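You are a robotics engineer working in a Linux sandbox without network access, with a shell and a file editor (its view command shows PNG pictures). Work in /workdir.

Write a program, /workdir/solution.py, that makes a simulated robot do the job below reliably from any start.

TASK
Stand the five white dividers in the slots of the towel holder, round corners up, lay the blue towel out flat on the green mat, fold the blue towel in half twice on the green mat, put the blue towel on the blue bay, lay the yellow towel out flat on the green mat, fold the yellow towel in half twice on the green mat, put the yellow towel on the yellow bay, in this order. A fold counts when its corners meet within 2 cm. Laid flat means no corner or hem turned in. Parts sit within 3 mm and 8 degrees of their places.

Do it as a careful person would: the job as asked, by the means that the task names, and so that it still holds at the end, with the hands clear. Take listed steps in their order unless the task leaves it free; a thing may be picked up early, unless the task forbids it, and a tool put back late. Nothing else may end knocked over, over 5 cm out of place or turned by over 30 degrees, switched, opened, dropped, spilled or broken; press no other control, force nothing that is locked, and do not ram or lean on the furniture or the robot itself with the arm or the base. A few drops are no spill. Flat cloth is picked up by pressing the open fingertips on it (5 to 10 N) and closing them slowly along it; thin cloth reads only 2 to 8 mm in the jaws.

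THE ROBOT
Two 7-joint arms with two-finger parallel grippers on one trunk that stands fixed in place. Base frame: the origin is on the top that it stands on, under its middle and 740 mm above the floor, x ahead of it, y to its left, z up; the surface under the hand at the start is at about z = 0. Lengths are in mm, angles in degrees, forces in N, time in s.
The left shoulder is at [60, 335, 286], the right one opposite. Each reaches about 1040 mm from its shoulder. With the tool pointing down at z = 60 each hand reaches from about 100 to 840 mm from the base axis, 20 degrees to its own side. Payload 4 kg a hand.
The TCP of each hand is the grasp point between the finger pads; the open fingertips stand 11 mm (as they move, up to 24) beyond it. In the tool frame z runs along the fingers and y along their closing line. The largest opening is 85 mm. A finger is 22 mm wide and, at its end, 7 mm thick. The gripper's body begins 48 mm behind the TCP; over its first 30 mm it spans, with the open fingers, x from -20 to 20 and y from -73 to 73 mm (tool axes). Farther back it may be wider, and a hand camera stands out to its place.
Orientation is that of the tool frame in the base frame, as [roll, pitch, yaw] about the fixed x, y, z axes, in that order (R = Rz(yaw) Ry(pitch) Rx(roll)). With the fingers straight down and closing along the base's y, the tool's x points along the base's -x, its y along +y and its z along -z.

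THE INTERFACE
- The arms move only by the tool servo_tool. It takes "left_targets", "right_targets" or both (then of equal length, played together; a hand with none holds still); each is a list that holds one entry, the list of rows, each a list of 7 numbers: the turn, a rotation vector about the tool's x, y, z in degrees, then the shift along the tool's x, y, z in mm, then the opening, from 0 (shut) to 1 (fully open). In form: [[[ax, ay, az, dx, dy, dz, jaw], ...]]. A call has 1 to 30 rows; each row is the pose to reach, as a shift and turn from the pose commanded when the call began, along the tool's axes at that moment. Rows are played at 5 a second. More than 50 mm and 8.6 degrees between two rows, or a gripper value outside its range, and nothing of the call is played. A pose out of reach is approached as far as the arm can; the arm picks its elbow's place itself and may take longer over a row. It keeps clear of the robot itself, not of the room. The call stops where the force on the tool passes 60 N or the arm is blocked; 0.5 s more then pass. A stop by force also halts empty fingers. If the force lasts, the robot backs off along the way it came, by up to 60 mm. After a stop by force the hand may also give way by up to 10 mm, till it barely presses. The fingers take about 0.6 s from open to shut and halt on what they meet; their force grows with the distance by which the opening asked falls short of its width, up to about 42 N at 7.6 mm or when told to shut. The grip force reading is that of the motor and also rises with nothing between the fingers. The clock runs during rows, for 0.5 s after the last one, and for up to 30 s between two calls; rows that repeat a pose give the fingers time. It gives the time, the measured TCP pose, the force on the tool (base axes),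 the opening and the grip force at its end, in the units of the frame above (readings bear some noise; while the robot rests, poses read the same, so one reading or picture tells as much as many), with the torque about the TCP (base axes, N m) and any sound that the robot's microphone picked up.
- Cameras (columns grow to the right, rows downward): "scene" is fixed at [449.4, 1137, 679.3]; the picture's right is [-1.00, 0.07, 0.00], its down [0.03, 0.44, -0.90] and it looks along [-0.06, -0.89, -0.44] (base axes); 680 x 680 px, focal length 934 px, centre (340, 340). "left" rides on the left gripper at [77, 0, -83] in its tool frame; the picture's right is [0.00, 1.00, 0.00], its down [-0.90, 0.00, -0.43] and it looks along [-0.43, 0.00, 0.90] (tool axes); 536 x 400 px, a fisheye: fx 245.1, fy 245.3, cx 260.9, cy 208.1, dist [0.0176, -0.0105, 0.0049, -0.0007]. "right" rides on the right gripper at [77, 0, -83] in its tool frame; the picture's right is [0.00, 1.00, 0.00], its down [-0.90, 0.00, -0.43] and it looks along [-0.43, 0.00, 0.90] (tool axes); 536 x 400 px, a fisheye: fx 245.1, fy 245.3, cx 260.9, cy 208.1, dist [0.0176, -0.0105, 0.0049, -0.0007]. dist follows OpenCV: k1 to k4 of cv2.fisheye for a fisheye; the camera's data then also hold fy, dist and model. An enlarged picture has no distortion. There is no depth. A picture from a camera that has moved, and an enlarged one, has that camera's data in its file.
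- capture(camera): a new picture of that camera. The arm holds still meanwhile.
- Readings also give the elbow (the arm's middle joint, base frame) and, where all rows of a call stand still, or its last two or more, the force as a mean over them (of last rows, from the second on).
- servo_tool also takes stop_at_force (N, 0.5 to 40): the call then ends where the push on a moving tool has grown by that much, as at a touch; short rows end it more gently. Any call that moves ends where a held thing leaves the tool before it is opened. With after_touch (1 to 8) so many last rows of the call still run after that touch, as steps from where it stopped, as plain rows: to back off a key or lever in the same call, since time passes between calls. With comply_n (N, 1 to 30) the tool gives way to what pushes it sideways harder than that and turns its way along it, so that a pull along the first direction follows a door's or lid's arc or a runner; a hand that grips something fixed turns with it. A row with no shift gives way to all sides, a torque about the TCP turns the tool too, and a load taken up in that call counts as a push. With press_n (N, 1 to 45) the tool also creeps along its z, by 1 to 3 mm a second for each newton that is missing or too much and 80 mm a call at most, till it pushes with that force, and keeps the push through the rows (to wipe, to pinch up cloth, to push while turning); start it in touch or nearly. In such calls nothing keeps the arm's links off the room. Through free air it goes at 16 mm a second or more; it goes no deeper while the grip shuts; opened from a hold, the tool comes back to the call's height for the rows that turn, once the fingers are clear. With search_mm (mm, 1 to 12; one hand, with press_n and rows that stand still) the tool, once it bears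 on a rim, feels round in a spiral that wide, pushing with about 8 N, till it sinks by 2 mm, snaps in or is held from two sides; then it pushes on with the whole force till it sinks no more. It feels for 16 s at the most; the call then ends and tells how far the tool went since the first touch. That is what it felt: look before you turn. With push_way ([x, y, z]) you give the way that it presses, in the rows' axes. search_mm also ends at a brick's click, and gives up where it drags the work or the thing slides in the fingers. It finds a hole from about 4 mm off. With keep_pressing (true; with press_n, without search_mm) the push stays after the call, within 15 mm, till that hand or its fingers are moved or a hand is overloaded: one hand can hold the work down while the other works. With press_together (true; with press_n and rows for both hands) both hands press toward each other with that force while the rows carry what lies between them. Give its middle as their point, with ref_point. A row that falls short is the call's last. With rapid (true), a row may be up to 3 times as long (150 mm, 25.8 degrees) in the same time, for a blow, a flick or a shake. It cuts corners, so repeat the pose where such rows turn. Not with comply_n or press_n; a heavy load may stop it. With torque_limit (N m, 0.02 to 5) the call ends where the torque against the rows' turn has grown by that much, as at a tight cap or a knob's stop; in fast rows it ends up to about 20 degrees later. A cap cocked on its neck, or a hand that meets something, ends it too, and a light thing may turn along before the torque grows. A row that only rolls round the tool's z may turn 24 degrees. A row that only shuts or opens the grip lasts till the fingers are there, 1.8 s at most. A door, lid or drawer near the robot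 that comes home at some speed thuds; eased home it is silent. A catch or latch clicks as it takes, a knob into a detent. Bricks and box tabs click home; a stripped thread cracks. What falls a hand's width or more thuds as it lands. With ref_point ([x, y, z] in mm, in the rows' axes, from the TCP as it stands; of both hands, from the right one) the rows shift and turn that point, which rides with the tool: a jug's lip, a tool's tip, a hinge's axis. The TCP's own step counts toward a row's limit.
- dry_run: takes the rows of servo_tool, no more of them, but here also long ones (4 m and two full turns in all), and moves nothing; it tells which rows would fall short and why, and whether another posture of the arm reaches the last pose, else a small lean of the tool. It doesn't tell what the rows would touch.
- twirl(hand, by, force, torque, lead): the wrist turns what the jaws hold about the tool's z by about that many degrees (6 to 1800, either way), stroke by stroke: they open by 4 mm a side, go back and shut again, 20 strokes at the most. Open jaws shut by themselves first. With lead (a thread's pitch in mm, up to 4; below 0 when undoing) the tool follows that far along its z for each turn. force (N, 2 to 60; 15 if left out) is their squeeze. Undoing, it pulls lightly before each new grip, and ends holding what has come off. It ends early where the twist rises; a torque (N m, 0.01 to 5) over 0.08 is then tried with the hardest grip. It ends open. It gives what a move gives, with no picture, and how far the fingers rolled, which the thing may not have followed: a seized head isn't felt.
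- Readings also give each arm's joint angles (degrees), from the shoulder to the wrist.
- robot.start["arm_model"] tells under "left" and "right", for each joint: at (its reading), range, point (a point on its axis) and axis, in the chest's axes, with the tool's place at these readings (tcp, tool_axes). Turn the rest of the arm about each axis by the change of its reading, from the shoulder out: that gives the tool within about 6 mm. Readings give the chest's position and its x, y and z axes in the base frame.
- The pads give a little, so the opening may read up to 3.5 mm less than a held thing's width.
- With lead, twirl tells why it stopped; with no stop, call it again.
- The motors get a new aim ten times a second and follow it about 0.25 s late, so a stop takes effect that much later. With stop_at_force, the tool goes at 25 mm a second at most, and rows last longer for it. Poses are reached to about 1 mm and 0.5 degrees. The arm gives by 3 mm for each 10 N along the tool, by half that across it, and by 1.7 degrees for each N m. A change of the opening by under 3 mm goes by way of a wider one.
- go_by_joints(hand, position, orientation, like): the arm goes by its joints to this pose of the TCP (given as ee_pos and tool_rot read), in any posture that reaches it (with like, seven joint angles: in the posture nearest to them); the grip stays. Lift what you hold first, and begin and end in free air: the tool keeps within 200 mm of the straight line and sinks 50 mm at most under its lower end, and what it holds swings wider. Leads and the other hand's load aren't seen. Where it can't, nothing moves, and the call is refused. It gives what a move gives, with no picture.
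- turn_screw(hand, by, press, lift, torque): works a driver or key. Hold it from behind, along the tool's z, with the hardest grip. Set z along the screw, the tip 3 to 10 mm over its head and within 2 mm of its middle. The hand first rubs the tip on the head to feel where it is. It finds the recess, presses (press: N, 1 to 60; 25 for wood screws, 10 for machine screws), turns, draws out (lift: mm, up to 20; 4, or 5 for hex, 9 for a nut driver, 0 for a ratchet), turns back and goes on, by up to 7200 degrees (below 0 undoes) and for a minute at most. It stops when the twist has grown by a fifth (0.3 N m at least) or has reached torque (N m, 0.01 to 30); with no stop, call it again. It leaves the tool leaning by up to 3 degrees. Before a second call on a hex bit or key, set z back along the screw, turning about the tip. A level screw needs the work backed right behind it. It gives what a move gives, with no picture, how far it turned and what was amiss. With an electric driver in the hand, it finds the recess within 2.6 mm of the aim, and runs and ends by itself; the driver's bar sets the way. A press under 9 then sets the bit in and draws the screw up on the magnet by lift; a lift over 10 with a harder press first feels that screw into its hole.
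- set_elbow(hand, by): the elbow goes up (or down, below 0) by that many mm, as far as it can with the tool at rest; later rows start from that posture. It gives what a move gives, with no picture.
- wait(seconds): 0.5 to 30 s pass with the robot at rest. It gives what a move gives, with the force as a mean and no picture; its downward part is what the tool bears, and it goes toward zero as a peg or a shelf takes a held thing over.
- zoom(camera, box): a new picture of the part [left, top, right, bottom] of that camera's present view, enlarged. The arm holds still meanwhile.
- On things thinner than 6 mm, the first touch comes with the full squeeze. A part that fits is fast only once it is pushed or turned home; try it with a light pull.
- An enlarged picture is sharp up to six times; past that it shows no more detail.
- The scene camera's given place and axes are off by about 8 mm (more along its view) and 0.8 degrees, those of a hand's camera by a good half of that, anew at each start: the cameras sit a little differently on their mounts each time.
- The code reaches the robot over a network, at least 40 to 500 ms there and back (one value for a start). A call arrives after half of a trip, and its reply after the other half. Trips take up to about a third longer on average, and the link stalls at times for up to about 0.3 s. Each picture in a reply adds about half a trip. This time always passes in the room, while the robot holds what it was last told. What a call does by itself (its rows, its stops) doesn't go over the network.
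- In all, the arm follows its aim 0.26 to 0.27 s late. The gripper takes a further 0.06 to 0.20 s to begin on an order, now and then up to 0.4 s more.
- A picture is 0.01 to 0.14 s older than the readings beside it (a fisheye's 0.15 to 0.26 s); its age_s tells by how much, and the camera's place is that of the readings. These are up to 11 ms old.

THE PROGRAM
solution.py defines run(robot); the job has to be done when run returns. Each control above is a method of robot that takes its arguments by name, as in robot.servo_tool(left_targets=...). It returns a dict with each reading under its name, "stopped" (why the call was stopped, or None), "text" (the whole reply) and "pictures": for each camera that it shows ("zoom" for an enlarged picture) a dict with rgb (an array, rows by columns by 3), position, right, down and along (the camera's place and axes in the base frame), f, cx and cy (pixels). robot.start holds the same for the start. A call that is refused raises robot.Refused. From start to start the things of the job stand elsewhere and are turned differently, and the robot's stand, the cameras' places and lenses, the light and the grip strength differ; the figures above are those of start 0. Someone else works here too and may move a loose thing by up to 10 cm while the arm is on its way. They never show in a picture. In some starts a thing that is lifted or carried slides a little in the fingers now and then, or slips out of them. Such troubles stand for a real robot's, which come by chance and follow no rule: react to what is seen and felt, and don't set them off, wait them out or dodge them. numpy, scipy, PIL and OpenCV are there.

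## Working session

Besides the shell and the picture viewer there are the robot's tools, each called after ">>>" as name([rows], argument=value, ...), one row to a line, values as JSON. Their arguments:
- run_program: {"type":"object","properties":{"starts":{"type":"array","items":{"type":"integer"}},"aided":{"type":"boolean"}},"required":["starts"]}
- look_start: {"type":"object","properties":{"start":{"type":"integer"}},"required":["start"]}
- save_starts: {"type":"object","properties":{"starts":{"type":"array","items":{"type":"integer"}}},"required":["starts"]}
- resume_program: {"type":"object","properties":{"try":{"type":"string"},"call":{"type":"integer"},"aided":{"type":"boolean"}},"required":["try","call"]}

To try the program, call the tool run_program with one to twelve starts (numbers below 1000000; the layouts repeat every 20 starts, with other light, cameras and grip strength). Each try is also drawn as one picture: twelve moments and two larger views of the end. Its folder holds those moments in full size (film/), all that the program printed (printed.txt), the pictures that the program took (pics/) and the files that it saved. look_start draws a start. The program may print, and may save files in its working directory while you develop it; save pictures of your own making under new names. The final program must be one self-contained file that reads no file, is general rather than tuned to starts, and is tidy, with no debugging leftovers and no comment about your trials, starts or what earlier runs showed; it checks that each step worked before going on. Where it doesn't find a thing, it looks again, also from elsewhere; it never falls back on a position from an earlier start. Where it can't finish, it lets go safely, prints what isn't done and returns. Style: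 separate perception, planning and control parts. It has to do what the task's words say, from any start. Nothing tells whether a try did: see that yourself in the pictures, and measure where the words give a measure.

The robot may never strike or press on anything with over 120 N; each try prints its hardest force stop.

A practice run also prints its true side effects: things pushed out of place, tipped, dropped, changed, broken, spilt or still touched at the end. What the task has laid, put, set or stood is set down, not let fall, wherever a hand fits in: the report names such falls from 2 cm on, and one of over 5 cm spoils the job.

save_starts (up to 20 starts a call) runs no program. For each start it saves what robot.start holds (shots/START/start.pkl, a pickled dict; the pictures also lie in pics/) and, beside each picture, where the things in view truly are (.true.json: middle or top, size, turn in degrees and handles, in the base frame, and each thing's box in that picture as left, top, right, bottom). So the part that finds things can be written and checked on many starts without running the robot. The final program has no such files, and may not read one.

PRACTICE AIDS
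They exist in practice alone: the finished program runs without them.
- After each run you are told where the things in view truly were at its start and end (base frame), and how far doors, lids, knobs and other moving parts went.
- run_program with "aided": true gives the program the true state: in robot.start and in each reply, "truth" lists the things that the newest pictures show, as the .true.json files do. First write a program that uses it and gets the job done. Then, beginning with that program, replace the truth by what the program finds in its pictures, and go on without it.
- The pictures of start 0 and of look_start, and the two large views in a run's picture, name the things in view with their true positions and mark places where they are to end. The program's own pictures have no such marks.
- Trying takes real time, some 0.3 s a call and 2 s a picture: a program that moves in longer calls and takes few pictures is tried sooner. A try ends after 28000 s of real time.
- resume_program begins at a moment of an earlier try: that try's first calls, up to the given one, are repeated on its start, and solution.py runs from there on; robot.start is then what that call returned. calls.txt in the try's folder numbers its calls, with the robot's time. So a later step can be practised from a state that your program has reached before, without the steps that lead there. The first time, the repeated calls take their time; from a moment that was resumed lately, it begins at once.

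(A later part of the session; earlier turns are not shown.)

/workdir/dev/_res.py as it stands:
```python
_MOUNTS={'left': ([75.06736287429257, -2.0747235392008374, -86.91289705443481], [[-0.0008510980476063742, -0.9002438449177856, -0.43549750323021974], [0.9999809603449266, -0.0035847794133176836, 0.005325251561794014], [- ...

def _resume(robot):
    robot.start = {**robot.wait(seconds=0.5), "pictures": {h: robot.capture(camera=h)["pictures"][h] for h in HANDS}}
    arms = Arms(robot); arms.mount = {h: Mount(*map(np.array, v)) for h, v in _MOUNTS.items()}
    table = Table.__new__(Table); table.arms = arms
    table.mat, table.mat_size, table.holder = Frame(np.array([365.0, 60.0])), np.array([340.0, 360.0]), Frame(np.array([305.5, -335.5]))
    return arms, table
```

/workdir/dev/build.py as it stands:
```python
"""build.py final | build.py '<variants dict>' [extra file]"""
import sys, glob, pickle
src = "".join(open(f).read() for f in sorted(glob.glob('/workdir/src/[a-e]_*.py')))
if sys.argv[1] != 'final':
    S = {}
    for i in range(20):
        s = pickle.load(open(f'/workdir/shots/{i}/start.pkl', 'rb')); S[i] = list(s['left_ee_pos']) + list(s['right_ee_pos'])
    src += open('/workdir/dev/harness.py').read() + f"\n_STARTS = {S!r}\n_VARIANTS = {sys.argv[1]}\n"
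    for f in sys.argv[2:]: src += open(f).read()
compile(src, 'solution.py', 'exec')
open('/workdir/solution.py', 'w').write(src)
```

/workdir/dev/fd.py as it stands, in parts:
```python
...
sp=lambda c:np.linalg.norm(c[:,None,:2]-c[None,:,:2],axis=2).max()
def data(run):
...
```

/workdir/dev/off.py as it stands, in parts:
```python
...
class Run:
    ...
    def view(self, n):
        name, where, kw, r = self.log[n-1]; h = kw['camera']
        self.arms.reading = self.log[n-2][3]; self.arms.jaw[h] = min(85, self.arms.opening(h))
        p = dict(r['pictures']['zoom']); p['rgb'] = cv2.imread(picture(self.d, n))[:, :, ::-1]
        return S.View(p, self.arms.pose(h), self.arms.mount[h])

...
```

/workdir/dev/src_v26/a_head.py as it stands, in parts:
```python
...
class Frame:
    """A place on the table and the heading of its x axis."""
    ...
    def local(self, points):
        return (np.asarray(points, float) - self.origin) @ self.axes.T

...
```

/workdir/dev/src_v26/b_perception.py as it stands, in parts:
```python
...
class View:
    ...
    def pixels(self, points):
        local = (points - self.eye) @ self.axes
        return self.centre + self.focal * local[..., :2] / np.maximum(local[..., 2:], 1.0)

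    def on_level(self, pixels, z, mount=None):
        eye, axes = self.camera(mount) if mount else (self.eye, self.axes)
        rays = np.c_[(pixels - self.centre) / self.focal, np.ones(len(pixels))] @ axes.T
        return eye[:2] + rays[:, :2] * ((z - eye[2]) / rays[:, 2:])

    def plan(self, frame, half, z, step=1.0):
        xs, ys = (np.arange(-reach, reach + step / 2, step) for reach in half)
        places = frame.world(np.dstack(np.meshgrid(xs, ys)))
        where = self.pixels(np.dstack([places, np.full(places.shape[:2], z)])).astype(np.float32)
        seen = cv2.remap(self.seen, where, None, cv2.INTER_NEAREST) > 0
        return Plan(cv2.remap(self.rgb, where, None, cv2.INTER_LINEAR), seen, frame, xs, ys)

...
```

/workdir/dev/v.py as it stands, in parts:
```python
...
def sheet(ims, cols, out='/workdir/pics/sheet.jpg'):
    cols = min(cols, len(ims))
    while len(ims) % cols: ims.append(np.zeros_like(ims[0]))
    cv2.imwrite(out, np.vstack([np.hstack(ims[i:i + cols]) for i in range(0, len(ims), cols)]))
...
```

```bash
cd /workdir; ls -ltr dev/x_*.py | awk '{print $8,$9,$5}' | tr '\n' ';'; echo; for f in x_carry2 x_side x_soft x_post; do echo "## $f"; cat dev/$f.py | cut -c1-220; done; cat dev/util.py dev/r.sh dev/l.sh dev/mk_res.py
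```

```text
16:14 dev/x_post.py 1760;16:22 dev/x_pinch.py 2600;16:55 dev/x_cycle.py 1768;18:09 dev/x_fold2.py 571;19:38 dev/x_carry.py 1823;20:31 dev/x_drag.py 1200;20:59 dev/x_carry2.py 2594;21:01 dev/x_away.py 675;21:25 dev/x_pinch2.py 1454;21:56 dev/x_soft.py 1136;21:59 dev/x_page.py 1190;22:02 dev/x_tuck.py 1344;22:21 dev/x_away2.py 1460;23:01 dev/x_side.py 586;23:12 dev/x_iron.py 907;23:26 dev/x_chain.py 2218;00:02 dev/x_closed.py 1920;00:26 dev/x_sect.py 2211;00:32 dev/x_drop.py 765;01:15 dev/x_rec.py 392;01:31 dev/x_str.py 931;01:38 dev/x_ly.py 307;02:28 dev/x_doe.py 1410;
## x_carry2
def _custom_run(robot):
    P = dict(edge="near", bias=0, depth=45, h=17, most=40, press=5.0, touch=60, end=-12, z=22, shut=0.0); P.update(V)
    arms, table = _resume(robot)
    towel = Towel(arms, table, "blue"); towel.folds = 2; towel.place = np.array([460.0, -20.0])
    cloth = towel._survey(); print("quarter", *_rel("blue"))
    hand, other = ("left", "right") if P["edge"] == "spine" else ("right", "left")
    if P["edge"] == "near": arms.travel({"left": pose([560, 190], 90, 245, OPEN, 25 * way(245))}, height=130.0)
    elif other == "left": arms.travel({"left": pose([655, 150], 90, 228, OPEN, 20 * way(228))}, height=130.0)
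    else: arms.travel({"right": pose([640, -170], 120, -220, OPEN, 15 * way(-220))}, height=150.0)
    def peek(tag, z=25, s=19):
        _peek(arms, other, [470, -20, z], s); q = arms.pose(hand)
        print(tag, *_rel("blue")[:2], "tipz", q[Z] - 24, arms.opening(hand), _i(_corners("blue")[1]))
    box, size = bounding_box(cloth.points, 0.0)
    angle = {"near": 0, "open": 90, "far": 180, "spine": -90, "corner": 135}[P["edge"]]
    hold = hold_on(hand, box.child(0, 0, angle).child(-size[abs(angle) // 90 % 2] / 2, P["bias"]), P.get("yaw", 180.0 * SIDE[hand]))
    if P["edge"] == "corner": hold = hold_on(hand, box.child(size[0] / 2 - 3, -size[1] / 2 + 6, 135), -90.0)
    depth = P["depth"]; path = []
    for jaw in np.r_[np.ones(3), np.linspace(1.0, 0.0, 16), np.zeros(2)] * (depth + 10):
        gap = max(jaw, 18)
        lean = min(P["most"], np.degrees(np.arcsin(P["h"] / (gap + 7))))
        path.append(altered(hold.finger_at(1, depth, 24, gap, lean), jaw=max(jaw, P["shut"])))
    arms.travel({hand: altered(path[0], rise=40)}, height=130.0); arms.go(hand, *path[:2], step=12.0)
    arms.go(hand, *path, press_n=P["press"]); peek("pinched")
    hang = (200 if P["edge"] == "corner" else 145) - depth + 25; L = P.get("lean", lean); j = P["shut"]
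    arms.go(hand, hold.finger_at(1, depth + 5, 55, j, lean), step=15.0); peek("lifting", 35)
    arms.go(hand, hold.finger_at(1, hang - 20, hang, j, L), hold.finger_at(1, hang - 20, hang + 10, j, L), step=15.0); peek("hanging", 70, 22)
    goal = hold
    arms.go(hand, goal.finger_at(1, 130, hang, j, L), step=18.0)
    arms.go(hand, goal.finger_at(1, 120, hang - 20, j, L), goal.finger_at(1, 85, hang - 45, j, L), goal.finger_at(1, depth - 5, P["z"], j, L), step=9.0); peek("laid")
    arms.go(hand, *[goal.finger_at(-1, depth - 15, 9, 45.0, L)] * 2, step=6.0); peek("opened")
    arms.go(hand, goal.finger_at(-1, -20, 9, 45.0, L), goal.finger_at(-1, -30, 90, 45.0, L), step=6.0); peek("out")
## x_side
def _far(arms, y, spread=32):
    arms.travel({"left": pose([560, y], 28, 180, OPEN, 20 * way(180))}, height=100.0)
    _peek(arms, "left", [505, y, 10], spread)
def _custom_run(robot):
    _set(V)
    arms, table = _resume(robot)
    towel = Towel(arms, table, "blue"); towel.folds = 1; towel.place = np.array([449.0, 64.0])
    cloth = towel._survey()
    print(_i(_corners("blue")[0]), cloth.quad(0.0))
    _far(arms, 140); _far(arms, 20, 38)
    towel._fold_again(cloth); towel.folds = 2
    cloth = towel._survey(); print("quarter", _i(_corners("blue")[0]))
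    _far(arms, 20, 36)
## x_soft
_row0 = Arms._row
_SHUT = [0.0]
def _row1(origin, q):
    r = _row0(origin, q); r[6] = max(r[6], _SHUT[0] / OPEN); return r
Arms._row = staticmethod(_row1)
def _custom_run(robot):
    _set(V)
    arms, table = _resume(robot)
    colour = V.get("colour", "blue")
    towel = Towel(arms, table, colour); towel.place = np.array([375.0, 60])
    cloth = towel._survey(); c, mid, _ = _corners(colour)
    order = [int(((c - mid)[:, :2] @ q).argmax()) for q in ((1, -1), (-1, -1), (-1, 1), (1, 1))]
    _SHUT[0] = V["shut"][0]
    towel._fold_once(cloth); towel.folds = 1; cloth = towel._survey()
    c = _corners(colour)[0][order]; print("half", _i([c[1] - c[0], c[2] - c[3]]))
    _SHUT[0] = V["shut"][1]
    towel._fold_again(cloth); towel.folds = 2; cloth = towel._survey()
    c = _corners(colour)[0][order]; print("quarter", _i(c[1:] - c[0]), _spread(c))
    _SHUT[0] = V["shut"][2]
    towel._put_away(cloth); c = _corners(colour)[0][order]; d = c[1:] - c[0]
    print("bay", _i(np.c_[-d[:, 1], d[:, 0], d[:, 2]] if STACK_WAY == 90 else d * [-1, -1, 1]), _spread(c))
    _side(arms, "right", [300, -237, 20], -40, 22, z=130, back=100)
## x_post
def _custom_run(robot):
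    arms = Arms(robot)
    def show(tag, h):
        r = arms.reading; print(tag, h[0], r["clock"], arms.pose(h)[:4], "el", r[f"{h}_elbow"], "j", [int(j) for j in r[f"{h}_joint angles"]])
    def reset(h):
        r = arms.reading; j = list(r[f"{h}_joint angles"])
        like = [-float(heading(arms.pose(h)[XY] - SHOULDER[h][:2])), 20.0, 0.0, j[3], 0.0, j[5], j[6]]
        try:
            arms.reading = robot.go_by_joints(hand=h, position=list(r[f"{h}_ee_pos"]), orientation=list(r[f"{h}_tool_rot"]), like=like)
        except robot.Refused as e: print("refused", e)
        show("reset", h)
    for h in HANDS:
        s = SIDE[h]
        arms.rest(*HANDS); show("rest", h); reset(h)
        arms.go(h, pose((600, 273 * s), 137, 45 * s, 85)); show("out", h)
        arms.reading = robot.set_elbow(hand=h, by=200); show("elbow", h)
        arms.go(h, pose((284, 335 * s), 466, 45 * s, 85)); show("in", h)
        arms.go(h, pose((200, 80 * s), 450, 90 * s, 85)); show("start", h)
        arms.go(h, pose((620, 80 * s), 150, 90 * s, 85)); show("trail", h)
        arms.reading = robot.set_elbow(hand=h, by=200); show("elbow", h)
        arms.rest(*HANDS); show("rest", h); reset(h)
        arms.go(h, pose((345, 261 * s), 150, 45 * s, 85), pose((380, 150 * s), 466, 45 * s, 85)); show("in2", h)
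        arms.go(h, pose((230, -20 * s), 450, 110 * s, 85)); show("start2", h)
        arms.go(h, pose((600, 130 * s), 150, 110 * s, 85)); show("trail2", h)
        arms.go(h, pose((330, 170 * s), 340, 105 * s, 85)); show("hang", h)
        arms.go(h, pose((200, 170 * s), 310, 105 * s, 85)); show("hang", h)
        arms.go(h, pose((490, 170 * s), 130, 135 * s, 85)); show("laid", h)
        arms.rest(*HANDS); show("rest", h); reset(h)
def _corners(colour):
    for c in _LOG[::-1]:
        for t in c[3].get("truth") or []:
            if t["name"] == colour + " towel": return np.array(t["own_corners"]), np.array(t["centre"]), t["lies_open"]
def _i(a): return str(np.round(a).astype(int).tolist()).replace(" ", "")
def _spread(c): return int(max(length(a - b) for a in c[:, :2] for b in c[:, :2])), int(max(length(a - b) for a in c for b in c))
def _peek(arms, hand, point, spread):
    arms.reading = arms.robot.wait(seconds=0.5)
    q, lens, mount = arms.pose(hand), arms.lens[hand], arms.mount[hand]
    d = unit(np.asarray(point) - q[XYZ] - tool_axes(q) @ mount.place) @ (tool_axes(q) @ mount.axes)
    off = np.arctan2(length(d[:2]), d[2])
    middle = [lens["cx"], lens["cy"]] + lens["f"] * off * unit(d[:2])
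    size = np.array([536, 400]); half = min(lens["f"] * np.radians(spread), 200)
    middle = np.clip(middle, half, size - half)
    arms.robot.zoom(camera=hand, box=[int(round(e)) for e in (*(middle - half), *(middle + half))])
def _side(arms, hand, point, yaw, spread=22, z=75, back=70):
    arms.travel({hand: pose(np.array(point[:2]) - back * way(yaw), z, yaw, OPEN, 38 * way(yaw))}, height=130.0)
    _peek(arms, hand, point, spread)
def _rel(colour, turned=False):
    c, m, _ = _corners(colour); d = c - c[1]
    if turned: d = np.c_[-d[:, 1], d[:, 0], d[:, 2]] if STACK_WAY == 90 else d * [-1, -1, 1]
    return _i(d[[0, 3, 2]]), _spread(c), "z1", int(c[1, 2])
def _set(var): globals().update({k: Pinch(*v) if k.endswith("PINCH") else v for k, v in var.items()})
def _far(arms, y, spread=32, x=505):
    arms.travel({"left": pose([x + 55, y], 28, 180, OPEN, 20 * way(180))}, height=100.0)
    _peek(arms, "left", [x, y, 10], spread)
#!/bin/sh
# r.sh script 'V'
cd /workdir; python3 dev/build.py "{\"all\":{\"V\":$2}}" dev/_res.py dev/util.py dev/$1.py
#!/bin/sh
cd /workdir; for d in $(ls -d runs/* | tail -${1:-1}); do echo $d; grep -v -E "neat|real|^ +[~^]+$|^  File" $d/log.txt | cut -c1-200; done
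"""mk_res.py RUN START -> dev/_res.py : scaffold for resumed experiments"""
import sys; sys.path.insert(0,'/workdir/dev')
from off import *
r=Run(sys.argv[1],sys.argv[2])
m={h:(v.place.tolist(),v.axes.tolist()) for h,v in r.arms.mount.items()}
open('/workdir/dev/_res.py','w').write(f"_MOUNTS={m!r}\n"+'''
def _resume(robot):
    robot.start = {**robot.wait(seconds=0.5), "pictures": {h: robot.capture(camera=h)["pictures"][h] for h in HANDS}}
    arms = Arms(robot); arms.mount = {h: Mount(*map(np.array, v)) for h, v in _MOUNTS.items()}
    table = Table.__new__(Table); table.arms = arms
    table.mat, table.mat_size, table.holder = Frame(np.array([365.0, 60.0])), np.array([340.0, 360.0]), Frame(np.array([305.5, -335.5]))
    return arms, table
''')
```

```bash
cd /workdir; cat dev/o_cor.py; python3 dev/v.py pics 65:2,7:_peek 330 4 nomark
```

```text
import sys; sys.path.insert(0,'/workdir/dev')
from off import *
import fd
def items(runs):
    for run in runs:
        R={}
        for T in fd.data(run):
            if 'bay' not in T: continue
            s=int(T['id'][:-1]); r=R.get(s) or R.setdefault(s,Run(run,s))
            ns=[n for n in r.shots('_put_away') if n>T['n']['quarter']][:3]
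            if len(ns)==3: yield run,T,r,ns[2]
if __name__=='__main__':
    tiles=[]
    for run,T,r,n in items(sys.argv[1:]):
        v=r.view(n); c=T['bay']
        p=v.plan(Frame(c[:,:2].mean(0)+[15,15],0),(45,45),30,0.3); im=np.ascontiguousarray((p.rgb*(200/np.percentile(p.rgb,97))).clip(0,255).astype(np.uint8)[...,::-1])
        w=(p.frame.local(v.on_level(v.pixels(c),30))+45)/0.3
        for k,q in enumerate(w): cv2.circle(im,tuple(int(x) for x in q),3,[(0,0,0),(0,0,255),(0,255,0),(255,255,255)][k],-1)
        cv2.putText(im,f"{T['id']} {fd.sp(c):.0f}",(5,290),0,0.6,(255,255,255),2); tiles.append(im)
    while len(tiles)%5: tiles.append(tiles[0]*0)
    cv2.imwrite('/workdir/pics/sheet.jpg',np.vstack([np.hstack(tiles[i:i+5]) for i in range(0,len(tiles),5)]))
24 tiles
```

View /workdir/pics/sheet.jpg

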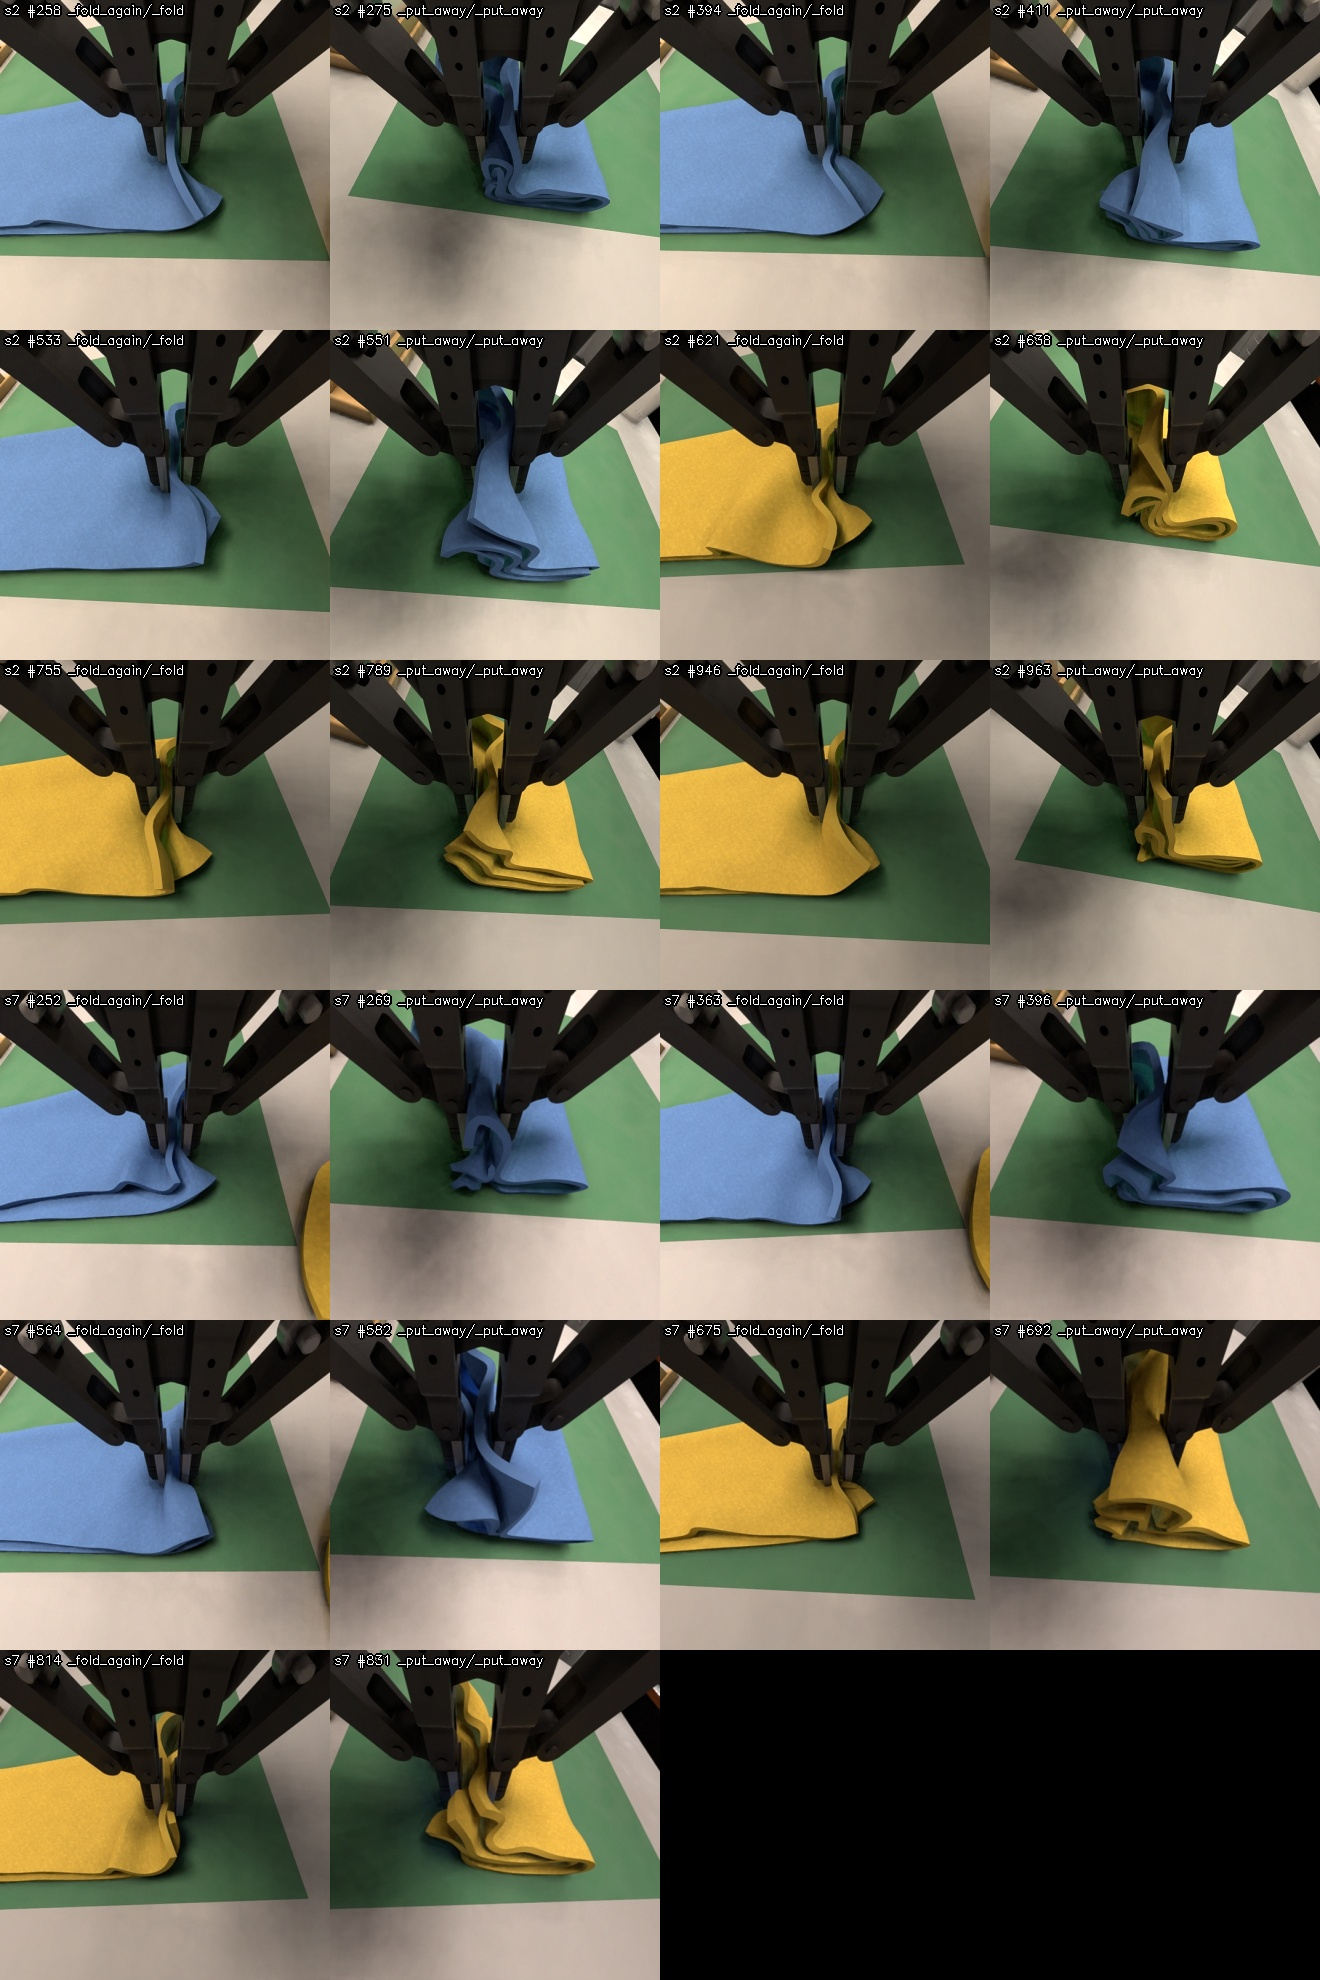

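```bash
cd /workdir; cat > dev/o_cor2.py <<'E'
import sys; sys.path.insert(0,'/workdir/dev')
from off import *
import fd
def items(runs):
    for run in runs:
        R={}
        for T in fd.data(run):
            if 'bay' not in T: continue
            s=int(T['id'][:-1]); r=R.get(s) or R.setdefault(s,Run(run,s))
            yield run,T,r,T['n']['bay']
if __name__=='__main__':
    tiles=[]
    for run,T,r,n in list(items(sys.argv[1:2]))[int(sys.argv[2]):int(sys.argv[3])]:
        v=r.view(n); c=T['bay']
        p=v.plan(Frame(np.median(c[:,:2],0)+[15,15],0),(45,45),30,0.3); im=np.ascontiguousarray((p.rgb*(200/np.percentile(p.rgb,97))).clip(0,255).astype(np.uint8)[...,::-1])
        w=(p.frame.local(v.on_level(v.pixels(c),30))+45)/0.3
        for k,q in enumerate(w): cv2.circle(im,tuple(int(x) for x in q),3,[(0,0,0),(0,0,255),(0,255,0),(255,255,255)][k],-1)
        cv2.putText(im,f"{T['id']} {fd.sp(c):.0f} z"+','.join(str(int(z-12)) for z in c[:,2]),(5,290),0,0.6,(255,255,255),2); tiles.append(im)
    while len(tiles)%5: tiles.append(tiles[0]*0)
    cv2.imwrite('/workdir/pics/sheet.jpg',np.vstack([np.hstack(tiles[i:i+5]) for i in range(0,len(tiles),5)]))
E
python3 dev/o_cor2.py 65 0 20
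```

```text
(no output)
```

View /workdir/pics/sheet.jpg

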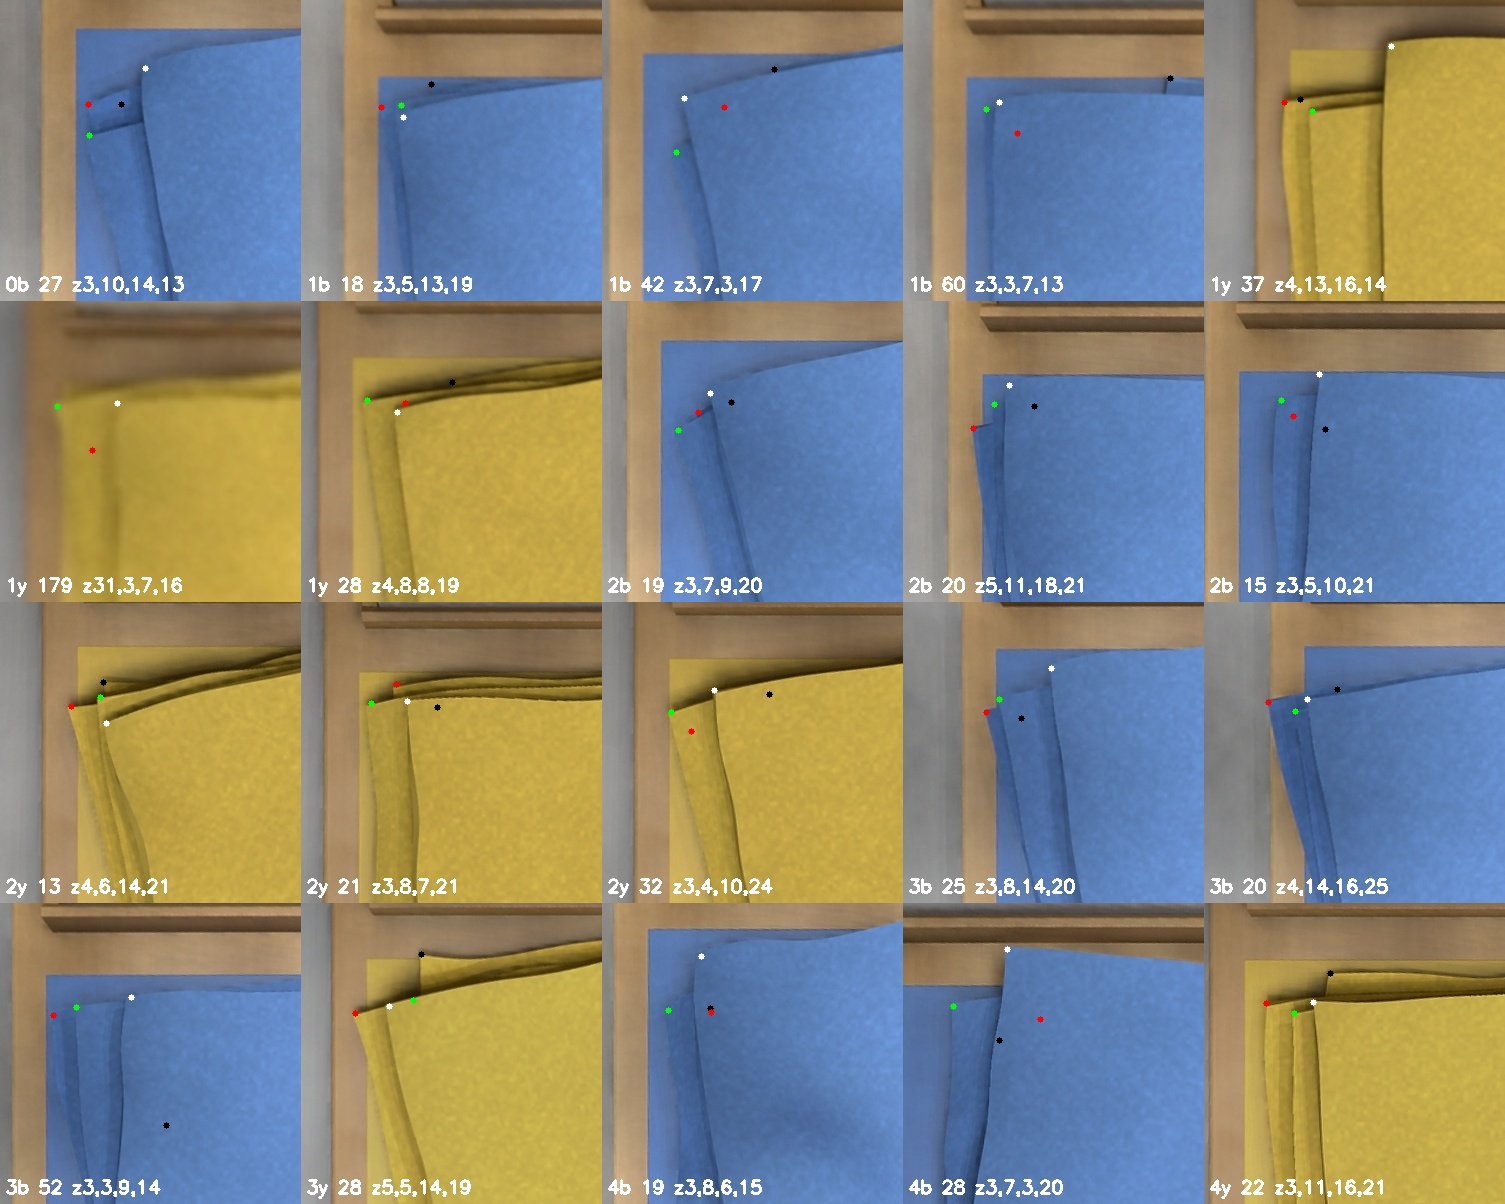

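```bash
cd /workdir; cat dev/x_closed.py | cut -c1-240; ls -ltr --time-style=+%H:%M runs | awk '{print $6,$7}' | grep -v -E "start(1?[0-9]|2[0-9])$" | head -3; ls -ltr --time-style=+%H:%M runs | awk '{split($7,a,"_"); c[a[1]]++; t[a[1]]=$6; n[a[1]]=$7} END{for(k in c) print k,t[k],c[k]}' | sort | tr '\n' ';'
```

```text
def _custom_run(robot):
    _set(V)
    arms, table = _resume(robot)
    colour = "blue"
    towel = Towel(arms, table, colour); towel.place = np.array([445.0, 0.0]); towel.folds = 2
    cloth = towel._survey()
    order = np.argsort(_corners(colour)[0][:, 2])
    def report(*a):
        c = _corners(colour)[0][order]; print(*a, _i(c[0]), _i(c[1:] - c[0]), _spread(c))
    report("start")
    for wy, depth, lean, shut, bias in V["tests"]:
        hand = "left"
        box, size = bounding_box(cloth.points, wy)
        hold = hold_on(hand, box.child(-size[0] / 2, bias), 180.0 if wy == 270 else 90.0)
        path = [altered(hold.finger_at(1, depth, 25, max(jaw, 18), min(lean, np.degrees(np.arcsin(min(0.9, 0.85 * 24 / (max(jaw, 18) + 7)))))), jaw=jaw)
                for jaw in np.r_[[depth + 10] * 3, np.linspace(depth + 10, shut, 12), [shut] * 2]]
        arms.travel({hand: altered(path[0], rise=40)}, height=100.0)
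        arms.go(hand, *path[:2], step=12.0)
        arms.go(hand, *path, press_n=5.0)
        w = arms.opening(hand)
        snap = lambda: arms.robot.zoom(camera="scene", box=[250, 330, 470, 550]) if wy == 0 else _peek(arms, "right", arms.pose(hand)[XYZ] - [0, 20, 40], 25)
        if wy == 270:
            arms.go("right", pose([260, -60], 150, -345, OPEN, 12 * way(15)))
        snap()
        hang = size[0] - depth + 15
        at = lambda x, z, jaw=shut: hold.finger_at(1, x, z, jaw, lean)
        arms.go(hand, at(depth + 10, 55), at(hang - 10, hang), at(hang + 20, hang + 40), *[at(190, hang + 40)] * 3, step=15.0)
        snap()
        arms.go(hand, at(190, hang + 5), at(140, hang - 15), at(80, hang - 50), at(depth - 8, 24), step=10.0)
        snap()
        arms.go(hand, at(depth - 8, 33, 42), at(depth - 8, 33, 42), at(depth - 35, 36, 42), at(depth - 35, 70, 42), step=5.0)
        towel.place = box.origin
        cloth = towel._survey(); report(wy, depth, lean, shut, "w", w)
 
  1;002 15:27 1;003 15:29 1;004 15:33 1;005 15:36 1;006 15:40 1;007 15:44 1;008 15:48 1;009 15:49 1;010 15:52 1;011 15:56 8;012 17:34 3;013 16:12 2;014 16:15 1;015 16:21 4;016 16:35 1;017 16:50 3;018 17:28 3;019 19:00 4;020 18:09 1;021 18:12 1;022 19:00 6;023 19:55 5;024 19:40 1;025 20:31 8;026 20:40 1;027 20:42 1;028 20:45 1;029 20:47 1;030 20:49 1;031 20:51 1;032 20:59 1;033 21:01 1;034 21:03 1;035 21:05 1;036 21:25 12;037 21:31 1;038 22:02 6;039 21:55 1;040 21:59 1;041 22:01 1;042 22:21 1;043 22:24 1;044 22:25 1;045 23:35 12;046 23:11 1;047 23:21 1;048 23:26 1;049 23:32 1;050 00:18 12;051 00:16 1;052 00:22 1;053 00:24 1;054 00:26 1;055 00:30 1;056 01:24 12;057 01:22 1;058 01:30 1;059 01:31 1;060 01:37 1;061 01:40 1;062 01:42 1;063 01:44 1;064 02:25 12;065 04:03 12;
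```

```bash
cd /workdir; for r in 052 053 054 044; do echo "# $r"; grep -v -E "neat|real" runs/${r}_*/log.txt | cut -c1-230 | head -14; done; python3 dev/v.py pics 54:-:_peek 300 5 nomark; cat dev/x_sect.py | cut -c1-200
```

```text
# 052
# 0 variant 19 {'V': {'STACK_BIAS': -15, 'STACK_PINCH': (4, 68, 7, 20)}}
# 7 NOTE _custom_run/travel [left hand out of reach, approached as far as the arm can: row 7 (row 7: joint 6 at its end (1 is at the shoulder); short by 16.0 mm and 3.0 degrees)]
# 7 CRASH Traceback (most recent call last):
  File "solution.py", line 1296, in run
    ~~~~~~~~~~~~~~~~~~~~~~~~~~~~~~~~~~~~~~~^^^^^^^^^
  File "solution.py", line 1350, in _custom_run
    arms.travel({"left": pose([600, y + 30], 28, 180, OPEN, 28 * way(180))}, height=100.0)
    ~~~~~~~~~~~^^^^^^^^^^^^^^^^^^^^^^^^^^^^^^^^^^^^^^^^^^^^^^^^^^^^^^^^^^^^^^^^^^^^^^^^^^^
  File "solution.py", line 780, in travel
    self.move(together(paths), **options)
    ~~~~~~~~~^^^^^^^^^^^^^^^^^^^^^^^^^^^^
  File "solution.py", line 764, in move
    raise Setback(f"the {hand} hand fell short of its goal")
<run_path>.Setback: the left hand fell short of its goal
# 053
# 0 variant 19 {'V': {'STACK_BIAS': -15, 'STACK_PINCH': (4, 68, 7, 20)}}
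# 9 start [519,-73,3] [[0,-7,6],[2,-1,11],[-1,0,18]] [7 18] 85.3
# 12 pinch [15.7]
# 14 pinched [511,-47,22] [[-5,-1,7],[3,4,17],[6,17,37]] [21 41] 15.7
# 17 hanging [517,-3,136] [[-11,0,14],[-4,8,19],[-3,27,38]] [28 46] 14.1
# 18 NOTE _custom_run [right hand out of reach, approached as far as the arm can: row 1 (row 1: the arm would meet the other arm; short by 9.0 mm and 0.0 degrees)]
# 18 CRASH Traceback (most recent call last):
  File "solution.py", line 1296, in run
    ~~~~~~~~~~~~~~~~~~~~~~~~~~~~~~~~~~~~~~~^^^^^^^^^
  File "solution.py", line 1359, in _custom_run
    arms.go(hand, at(140, hang), at(140, hang - 15), at(105, hang - 40), at(depth - 7, 30), step=9.0); snap("laid")
    ~~~~~~~^^^^^^^^^^^^^^^^^^^^^^^^^^^^^^^^^^^^^^^^^^^^^^^^^^^^^^^^^^^^^^^^^^^^^^^^^^^^^^^^^^^^^^^^^^
  File "solution.py", line 768, in go
    return self.move([{hand: q} for q in poses], **options)
# 054
# 0 variant 19 {'V': {'STACK_BIAS': -15, 'STACK_PINCH': (4, 68, 7, 20)}}
# 9 pinch [16.1]
# 10 NOTE _custom_run [right hand out of reach, approached as far as the arm can: row 6 (row 6: the arm would meet the other arm; short by 11.0 mm and 5.0 degrees)]
# 10 CRASH Traceback (most recent call last):
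  File "solution.py", line 1296, in run
    ~~~~~~~~~~~~~~~~~~~~~~~~~~~~~~~~~~~~~~~^^^^^^^^^
  File "solution.py", line 1358, in _custom_run
    arms.go(hand, at(depth + 10, 55, 0.0, STACK_PINCH.lean), at(hang, hang), at(hang, hang + 30), step=15.0)
    ~~~~~~~^^^^^^^^^^^^^^^^^^^^^^^^^^^^^^^^^^^^^^^^^^^^^^^^^^^^^^^^^^^^^^^^^^^^^^^^^^^^^^^^^^^^^^^^^^^^^^^^^
  File "solution.py", line 768, in go
    return self.move([{hand: q} for q in poses], **options)
           ~~~~~~~~~^^^^^^^^^^^^^^^^^^^^^^^^^^^^^^^^^^^^^^^
  File "solution.py", line 764, in move
    raise Setback(f"the {hand} hand fell short of its goal")
# 044
# 0 variant 19 {'V': {'STACK_WAY': 90, 'STACK_BIAS': 5, 'STACK_PINCH': (4, 67, 7, 18)}}
# 7 quarter [[-6,-2,6],[-6,-13,8],[-5,0,29]] [14 29] z1 3
# 11 pinch [15.2]
# 19 bay [[-1,-1,6],[0,-8,11],[6,12,26]] [20 29] z1 15 [298,-237,24]
def _custom_run(robot):
    _set(V)
    arms, table = _resume(robot)
    colour = "blue"
    towel = Towel(arms, table, colour); towel.place = np.array([445.0, 0.0]); towel.folds = 2
    cloth = towel._survey()
    order = np.argsort(_corners(colour)[0][:, 2])
    def report(*a):
        c = _corners(colour)[0][order]; print(*a, _i(c[0]), _i(c[1:] - c[0]), _spread(c), arms.opening("right"))
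    box, size = bounding_box(cloth.points, 90)
    y = box.origin[1]
    def snap(tag, dy=45):
        arms.travel({"left": pose([570, y + dy, ], 28, 180, OPEN, 20 * way(180))}, height=28.0)
        _peek(arms, "left", [515, y, 12], 32); report(tag)
    hand = "right"; arms.rest("left")
    hold = hold_on(hand, box.child(-size[0] / 2, STACK_BIAS), -180.0)
    towel._pinch({hand: hold}, STACK_PINCH)
    depth = STACK_PINCH.depth; hang = size[0] - depth + 25
    at = lambda x, z, jaw=0.0, lean=0.0: hold.finger_at(1, x, z, jaw, lean)
    arms.go(hand, at(depth + 10, 55, 0.0, STACK_PINCH.lean), at(hang, hang), at(hang, hang + 30), step=15.0)
    arms.go(hand, at(140, hang), at(140, hang - 15), at(105, hang - 40), at(depth - 7, 30), step=9.0)
    arms.go("left", pose([570, y + 245], 100, 180, OPEN, 20 * way(180))); snap("laid")
    arms.go(hand, *[at(depth - 7 + x, z, jaw) for x, z, jaw in RELEASE[:2]], step=5.0); snap("opened")
    arms.go(hand, at(depth - 37, 38, 50), at(depth - 37, 100, 50), step=5.0); arms.rest(hand); snap("out", 0)
    arms.go("left", altered(arms.pose("left"), rise=100))
    cloth = towel._survey()
    box, size = bounding_box(cloth.points, 90)
    # push the protruding layers with the shut hand, nothing holding the packet
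    hold = hold_on("left", box.child(-size[0] / 2, -52), 180.0)
    arms.travel({"left": at(-8, 2)}, height=100.0)
    arms.go("left", at(20, 2), at(5, 2), at(5, 80), step=4.0)
    y += 15
    arms.go("left", pose([570, y], 100, 180, OPEN, 20 * way(180))); snap("pushed", 0)
    # press on the fold
    arms.go("left", altered(arms.pose("left"), rise=100), at(size[0] + 5, 60))
    arms.go("left", at(size[0] + 5, 5), step=4.0, stop_at_force=15.0)
    arms.go("left", at(size[0] + 5, 80), pose([570, y], 100, 180, OPEN, 20 * way(180))); snap("pressed", 0)Traceback (most recent call last):
  File "/workdir/dev/v.py", line 50, in <module>
    sheet(ims, nums[1]); print(len(ims), 'tiles')
    ~~~~~^^^^^^^^^^^^^^
  File "/workdir/dev/v.py", line 35, in sheet
    while len(ims) % cols: ims.append(np.zeros_like(ims[0]))
          ~~~~~~~~~^~~~~~
ZeroDivisionError: integer modulo by zero
```

View /workdir/pics/sheet.jpg

```text
The path /workdir/pics/sheet.jpg does not exist. Please provide a valid path.
```

```bash
cd /workdir; sed -n 31,70p dev/v.py; grep -v -E "neat|real" runs/055*/log.txt | cut -c1-200; grep -v -E "neat|real" runs/051*/log.txt | cut -c1-200;  python3 dev/v.py pics 53:-:_peek 55:-:_peek 400 4 nomark
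```

```text
    cv2.putText(im, f"s{d.split('start')[-1]} #{n} {'/'.join(where.split('/')[-4:-2])}", (4, 14), 0, 0.42, (255, 255, 255), 1)
    return im
def sheet(ims, cols, out='/workdir/pics/sheet.jpg'):
    cols = min(cols, len(ims))
    while len(ims) % cols: ims.append(np.zeros_like(ims[0]))
    cv2.imwrite(out, np.vstack([np.hstack(ims[i:i + cols]) for i in range(0, len(ims), cols)]))
if __name__ == '__main__':
    a = sys.argv[1:]
    if a[0] == 'pics':
        import os; os.path.exists('/workdir/pics/sheet.jpg') and os.remove('/workdir/pics/sheet.jpg')
        nums = [int(x) for x in a[1:] if x.isdigit()] + [380, 4][len([x for x in a[1:] if x.isdigit()]):]
        ims = []
        for spec in [x for x in a[1:] if ':' in x]:
            run, starts, sel = spec.split(':')
            for start in starts.split(','):
                d = folder(run, start)
                for x in sel.split(','):
                    ns = [int(x)] if x.isdigit() else [i + 1 for i, c in enumerate(calls(d)[0]) if c[0] in ('zoom', 'capture') and re.search(x, c[1])]
                    ims += [tile(d, n, nums[0], 'nomark' not in a) for n in ns]
        sheet(ims, nums[1]); print(len(ims), 'tiles')
    if a[0] == 'calls':
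        d = folder(a[1], a[2]); log = calls(d)[0]
        for n in range(int(a[3]), min(len(log), int(a[4])) + 1):
            name, where, kw, r = log[n - 1]
            out = [n, name[:5], where[-44:], {k: v for k, v in kw.items() if 'targets' not in k and k not in ('box', 'seconds')} or '']
            for h in ('left', 'right'):
                if f'{h}_targets' in kw: out += [h[0], len(kw[f'{h}_targets'][0]), np.array(r[f'{h}_ee_pos']), 'F', np.array(r[f'{h}_ft_force']), 'o', r[f'{h}_opening']]
            if len(a) > 5 and name == 'zoom': out += [(t['name'][:12], t.get('middle', t.get('top')), t.get('turn')) for t in r.get('truth', []) if re.search(a[5], t['name'])]
            print(*out)
# 0 variant 19 {'V': {'STACK_BIAS': -15, 'STACK_PINCH': (4, 68, 7, 20)}}
# 10 pinch [15.9]
# 16 laid [517,-40,44] [[-12,1,13],[-3,10,20],[-1,29,38]] [30 47] 14.5
# 20 opened [518,-81,3] [[-7,14,50],[-5,17,54],[-9,19,60]] [21 63] 50.0
# 25 out [519,-81,3] [[-7,-14,3],[-7,-9,10],[-7,-5,16]] [15 18] 85.0
# 36 pushed [523,-64,3] [[-6,-15,1],[-6,-10,8],[-6,-8,16]] [16 18] 85.0
# 42 pressed [523,-64,3] [[-6,-15,1],[-6,-10,8],[-5,-6,18]] [16 19] 85.0
# 0 variant 19 {'V': {'tests': [(270, 45, 35, 16, 0), (270, 45, 35, 0, 0), (0, 45, 35, 14, 0), (0, 45, 35, 0, 0)]}}
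# 6 start [519,-73,3] [[0,-7,6],[2,-1,11],[-1,0,18]] [7 18]
# 24 270 45 35 16 w 16.9 [521,-78,5] [[-10,-16,8],[-4,7,8],[-4,15,16]] [31 32]
# 42 270 45 35 0 w 13.7 [523,-84,5] [[-10,-12,8],[-5,17,9],[-4,33,17]] [45 46]
# 54 0 45 35 14 w 14.1 [545,-67,3] [[-35,-25,9],[-36,0,11],[-35,14,20]] [43 43]
# 66 0 45 35 0 w 10.4 [544,-61,3] [[-35,-28,8],[-42,-6,12],[-39,9,19]] [44 45]
8 tiles
```

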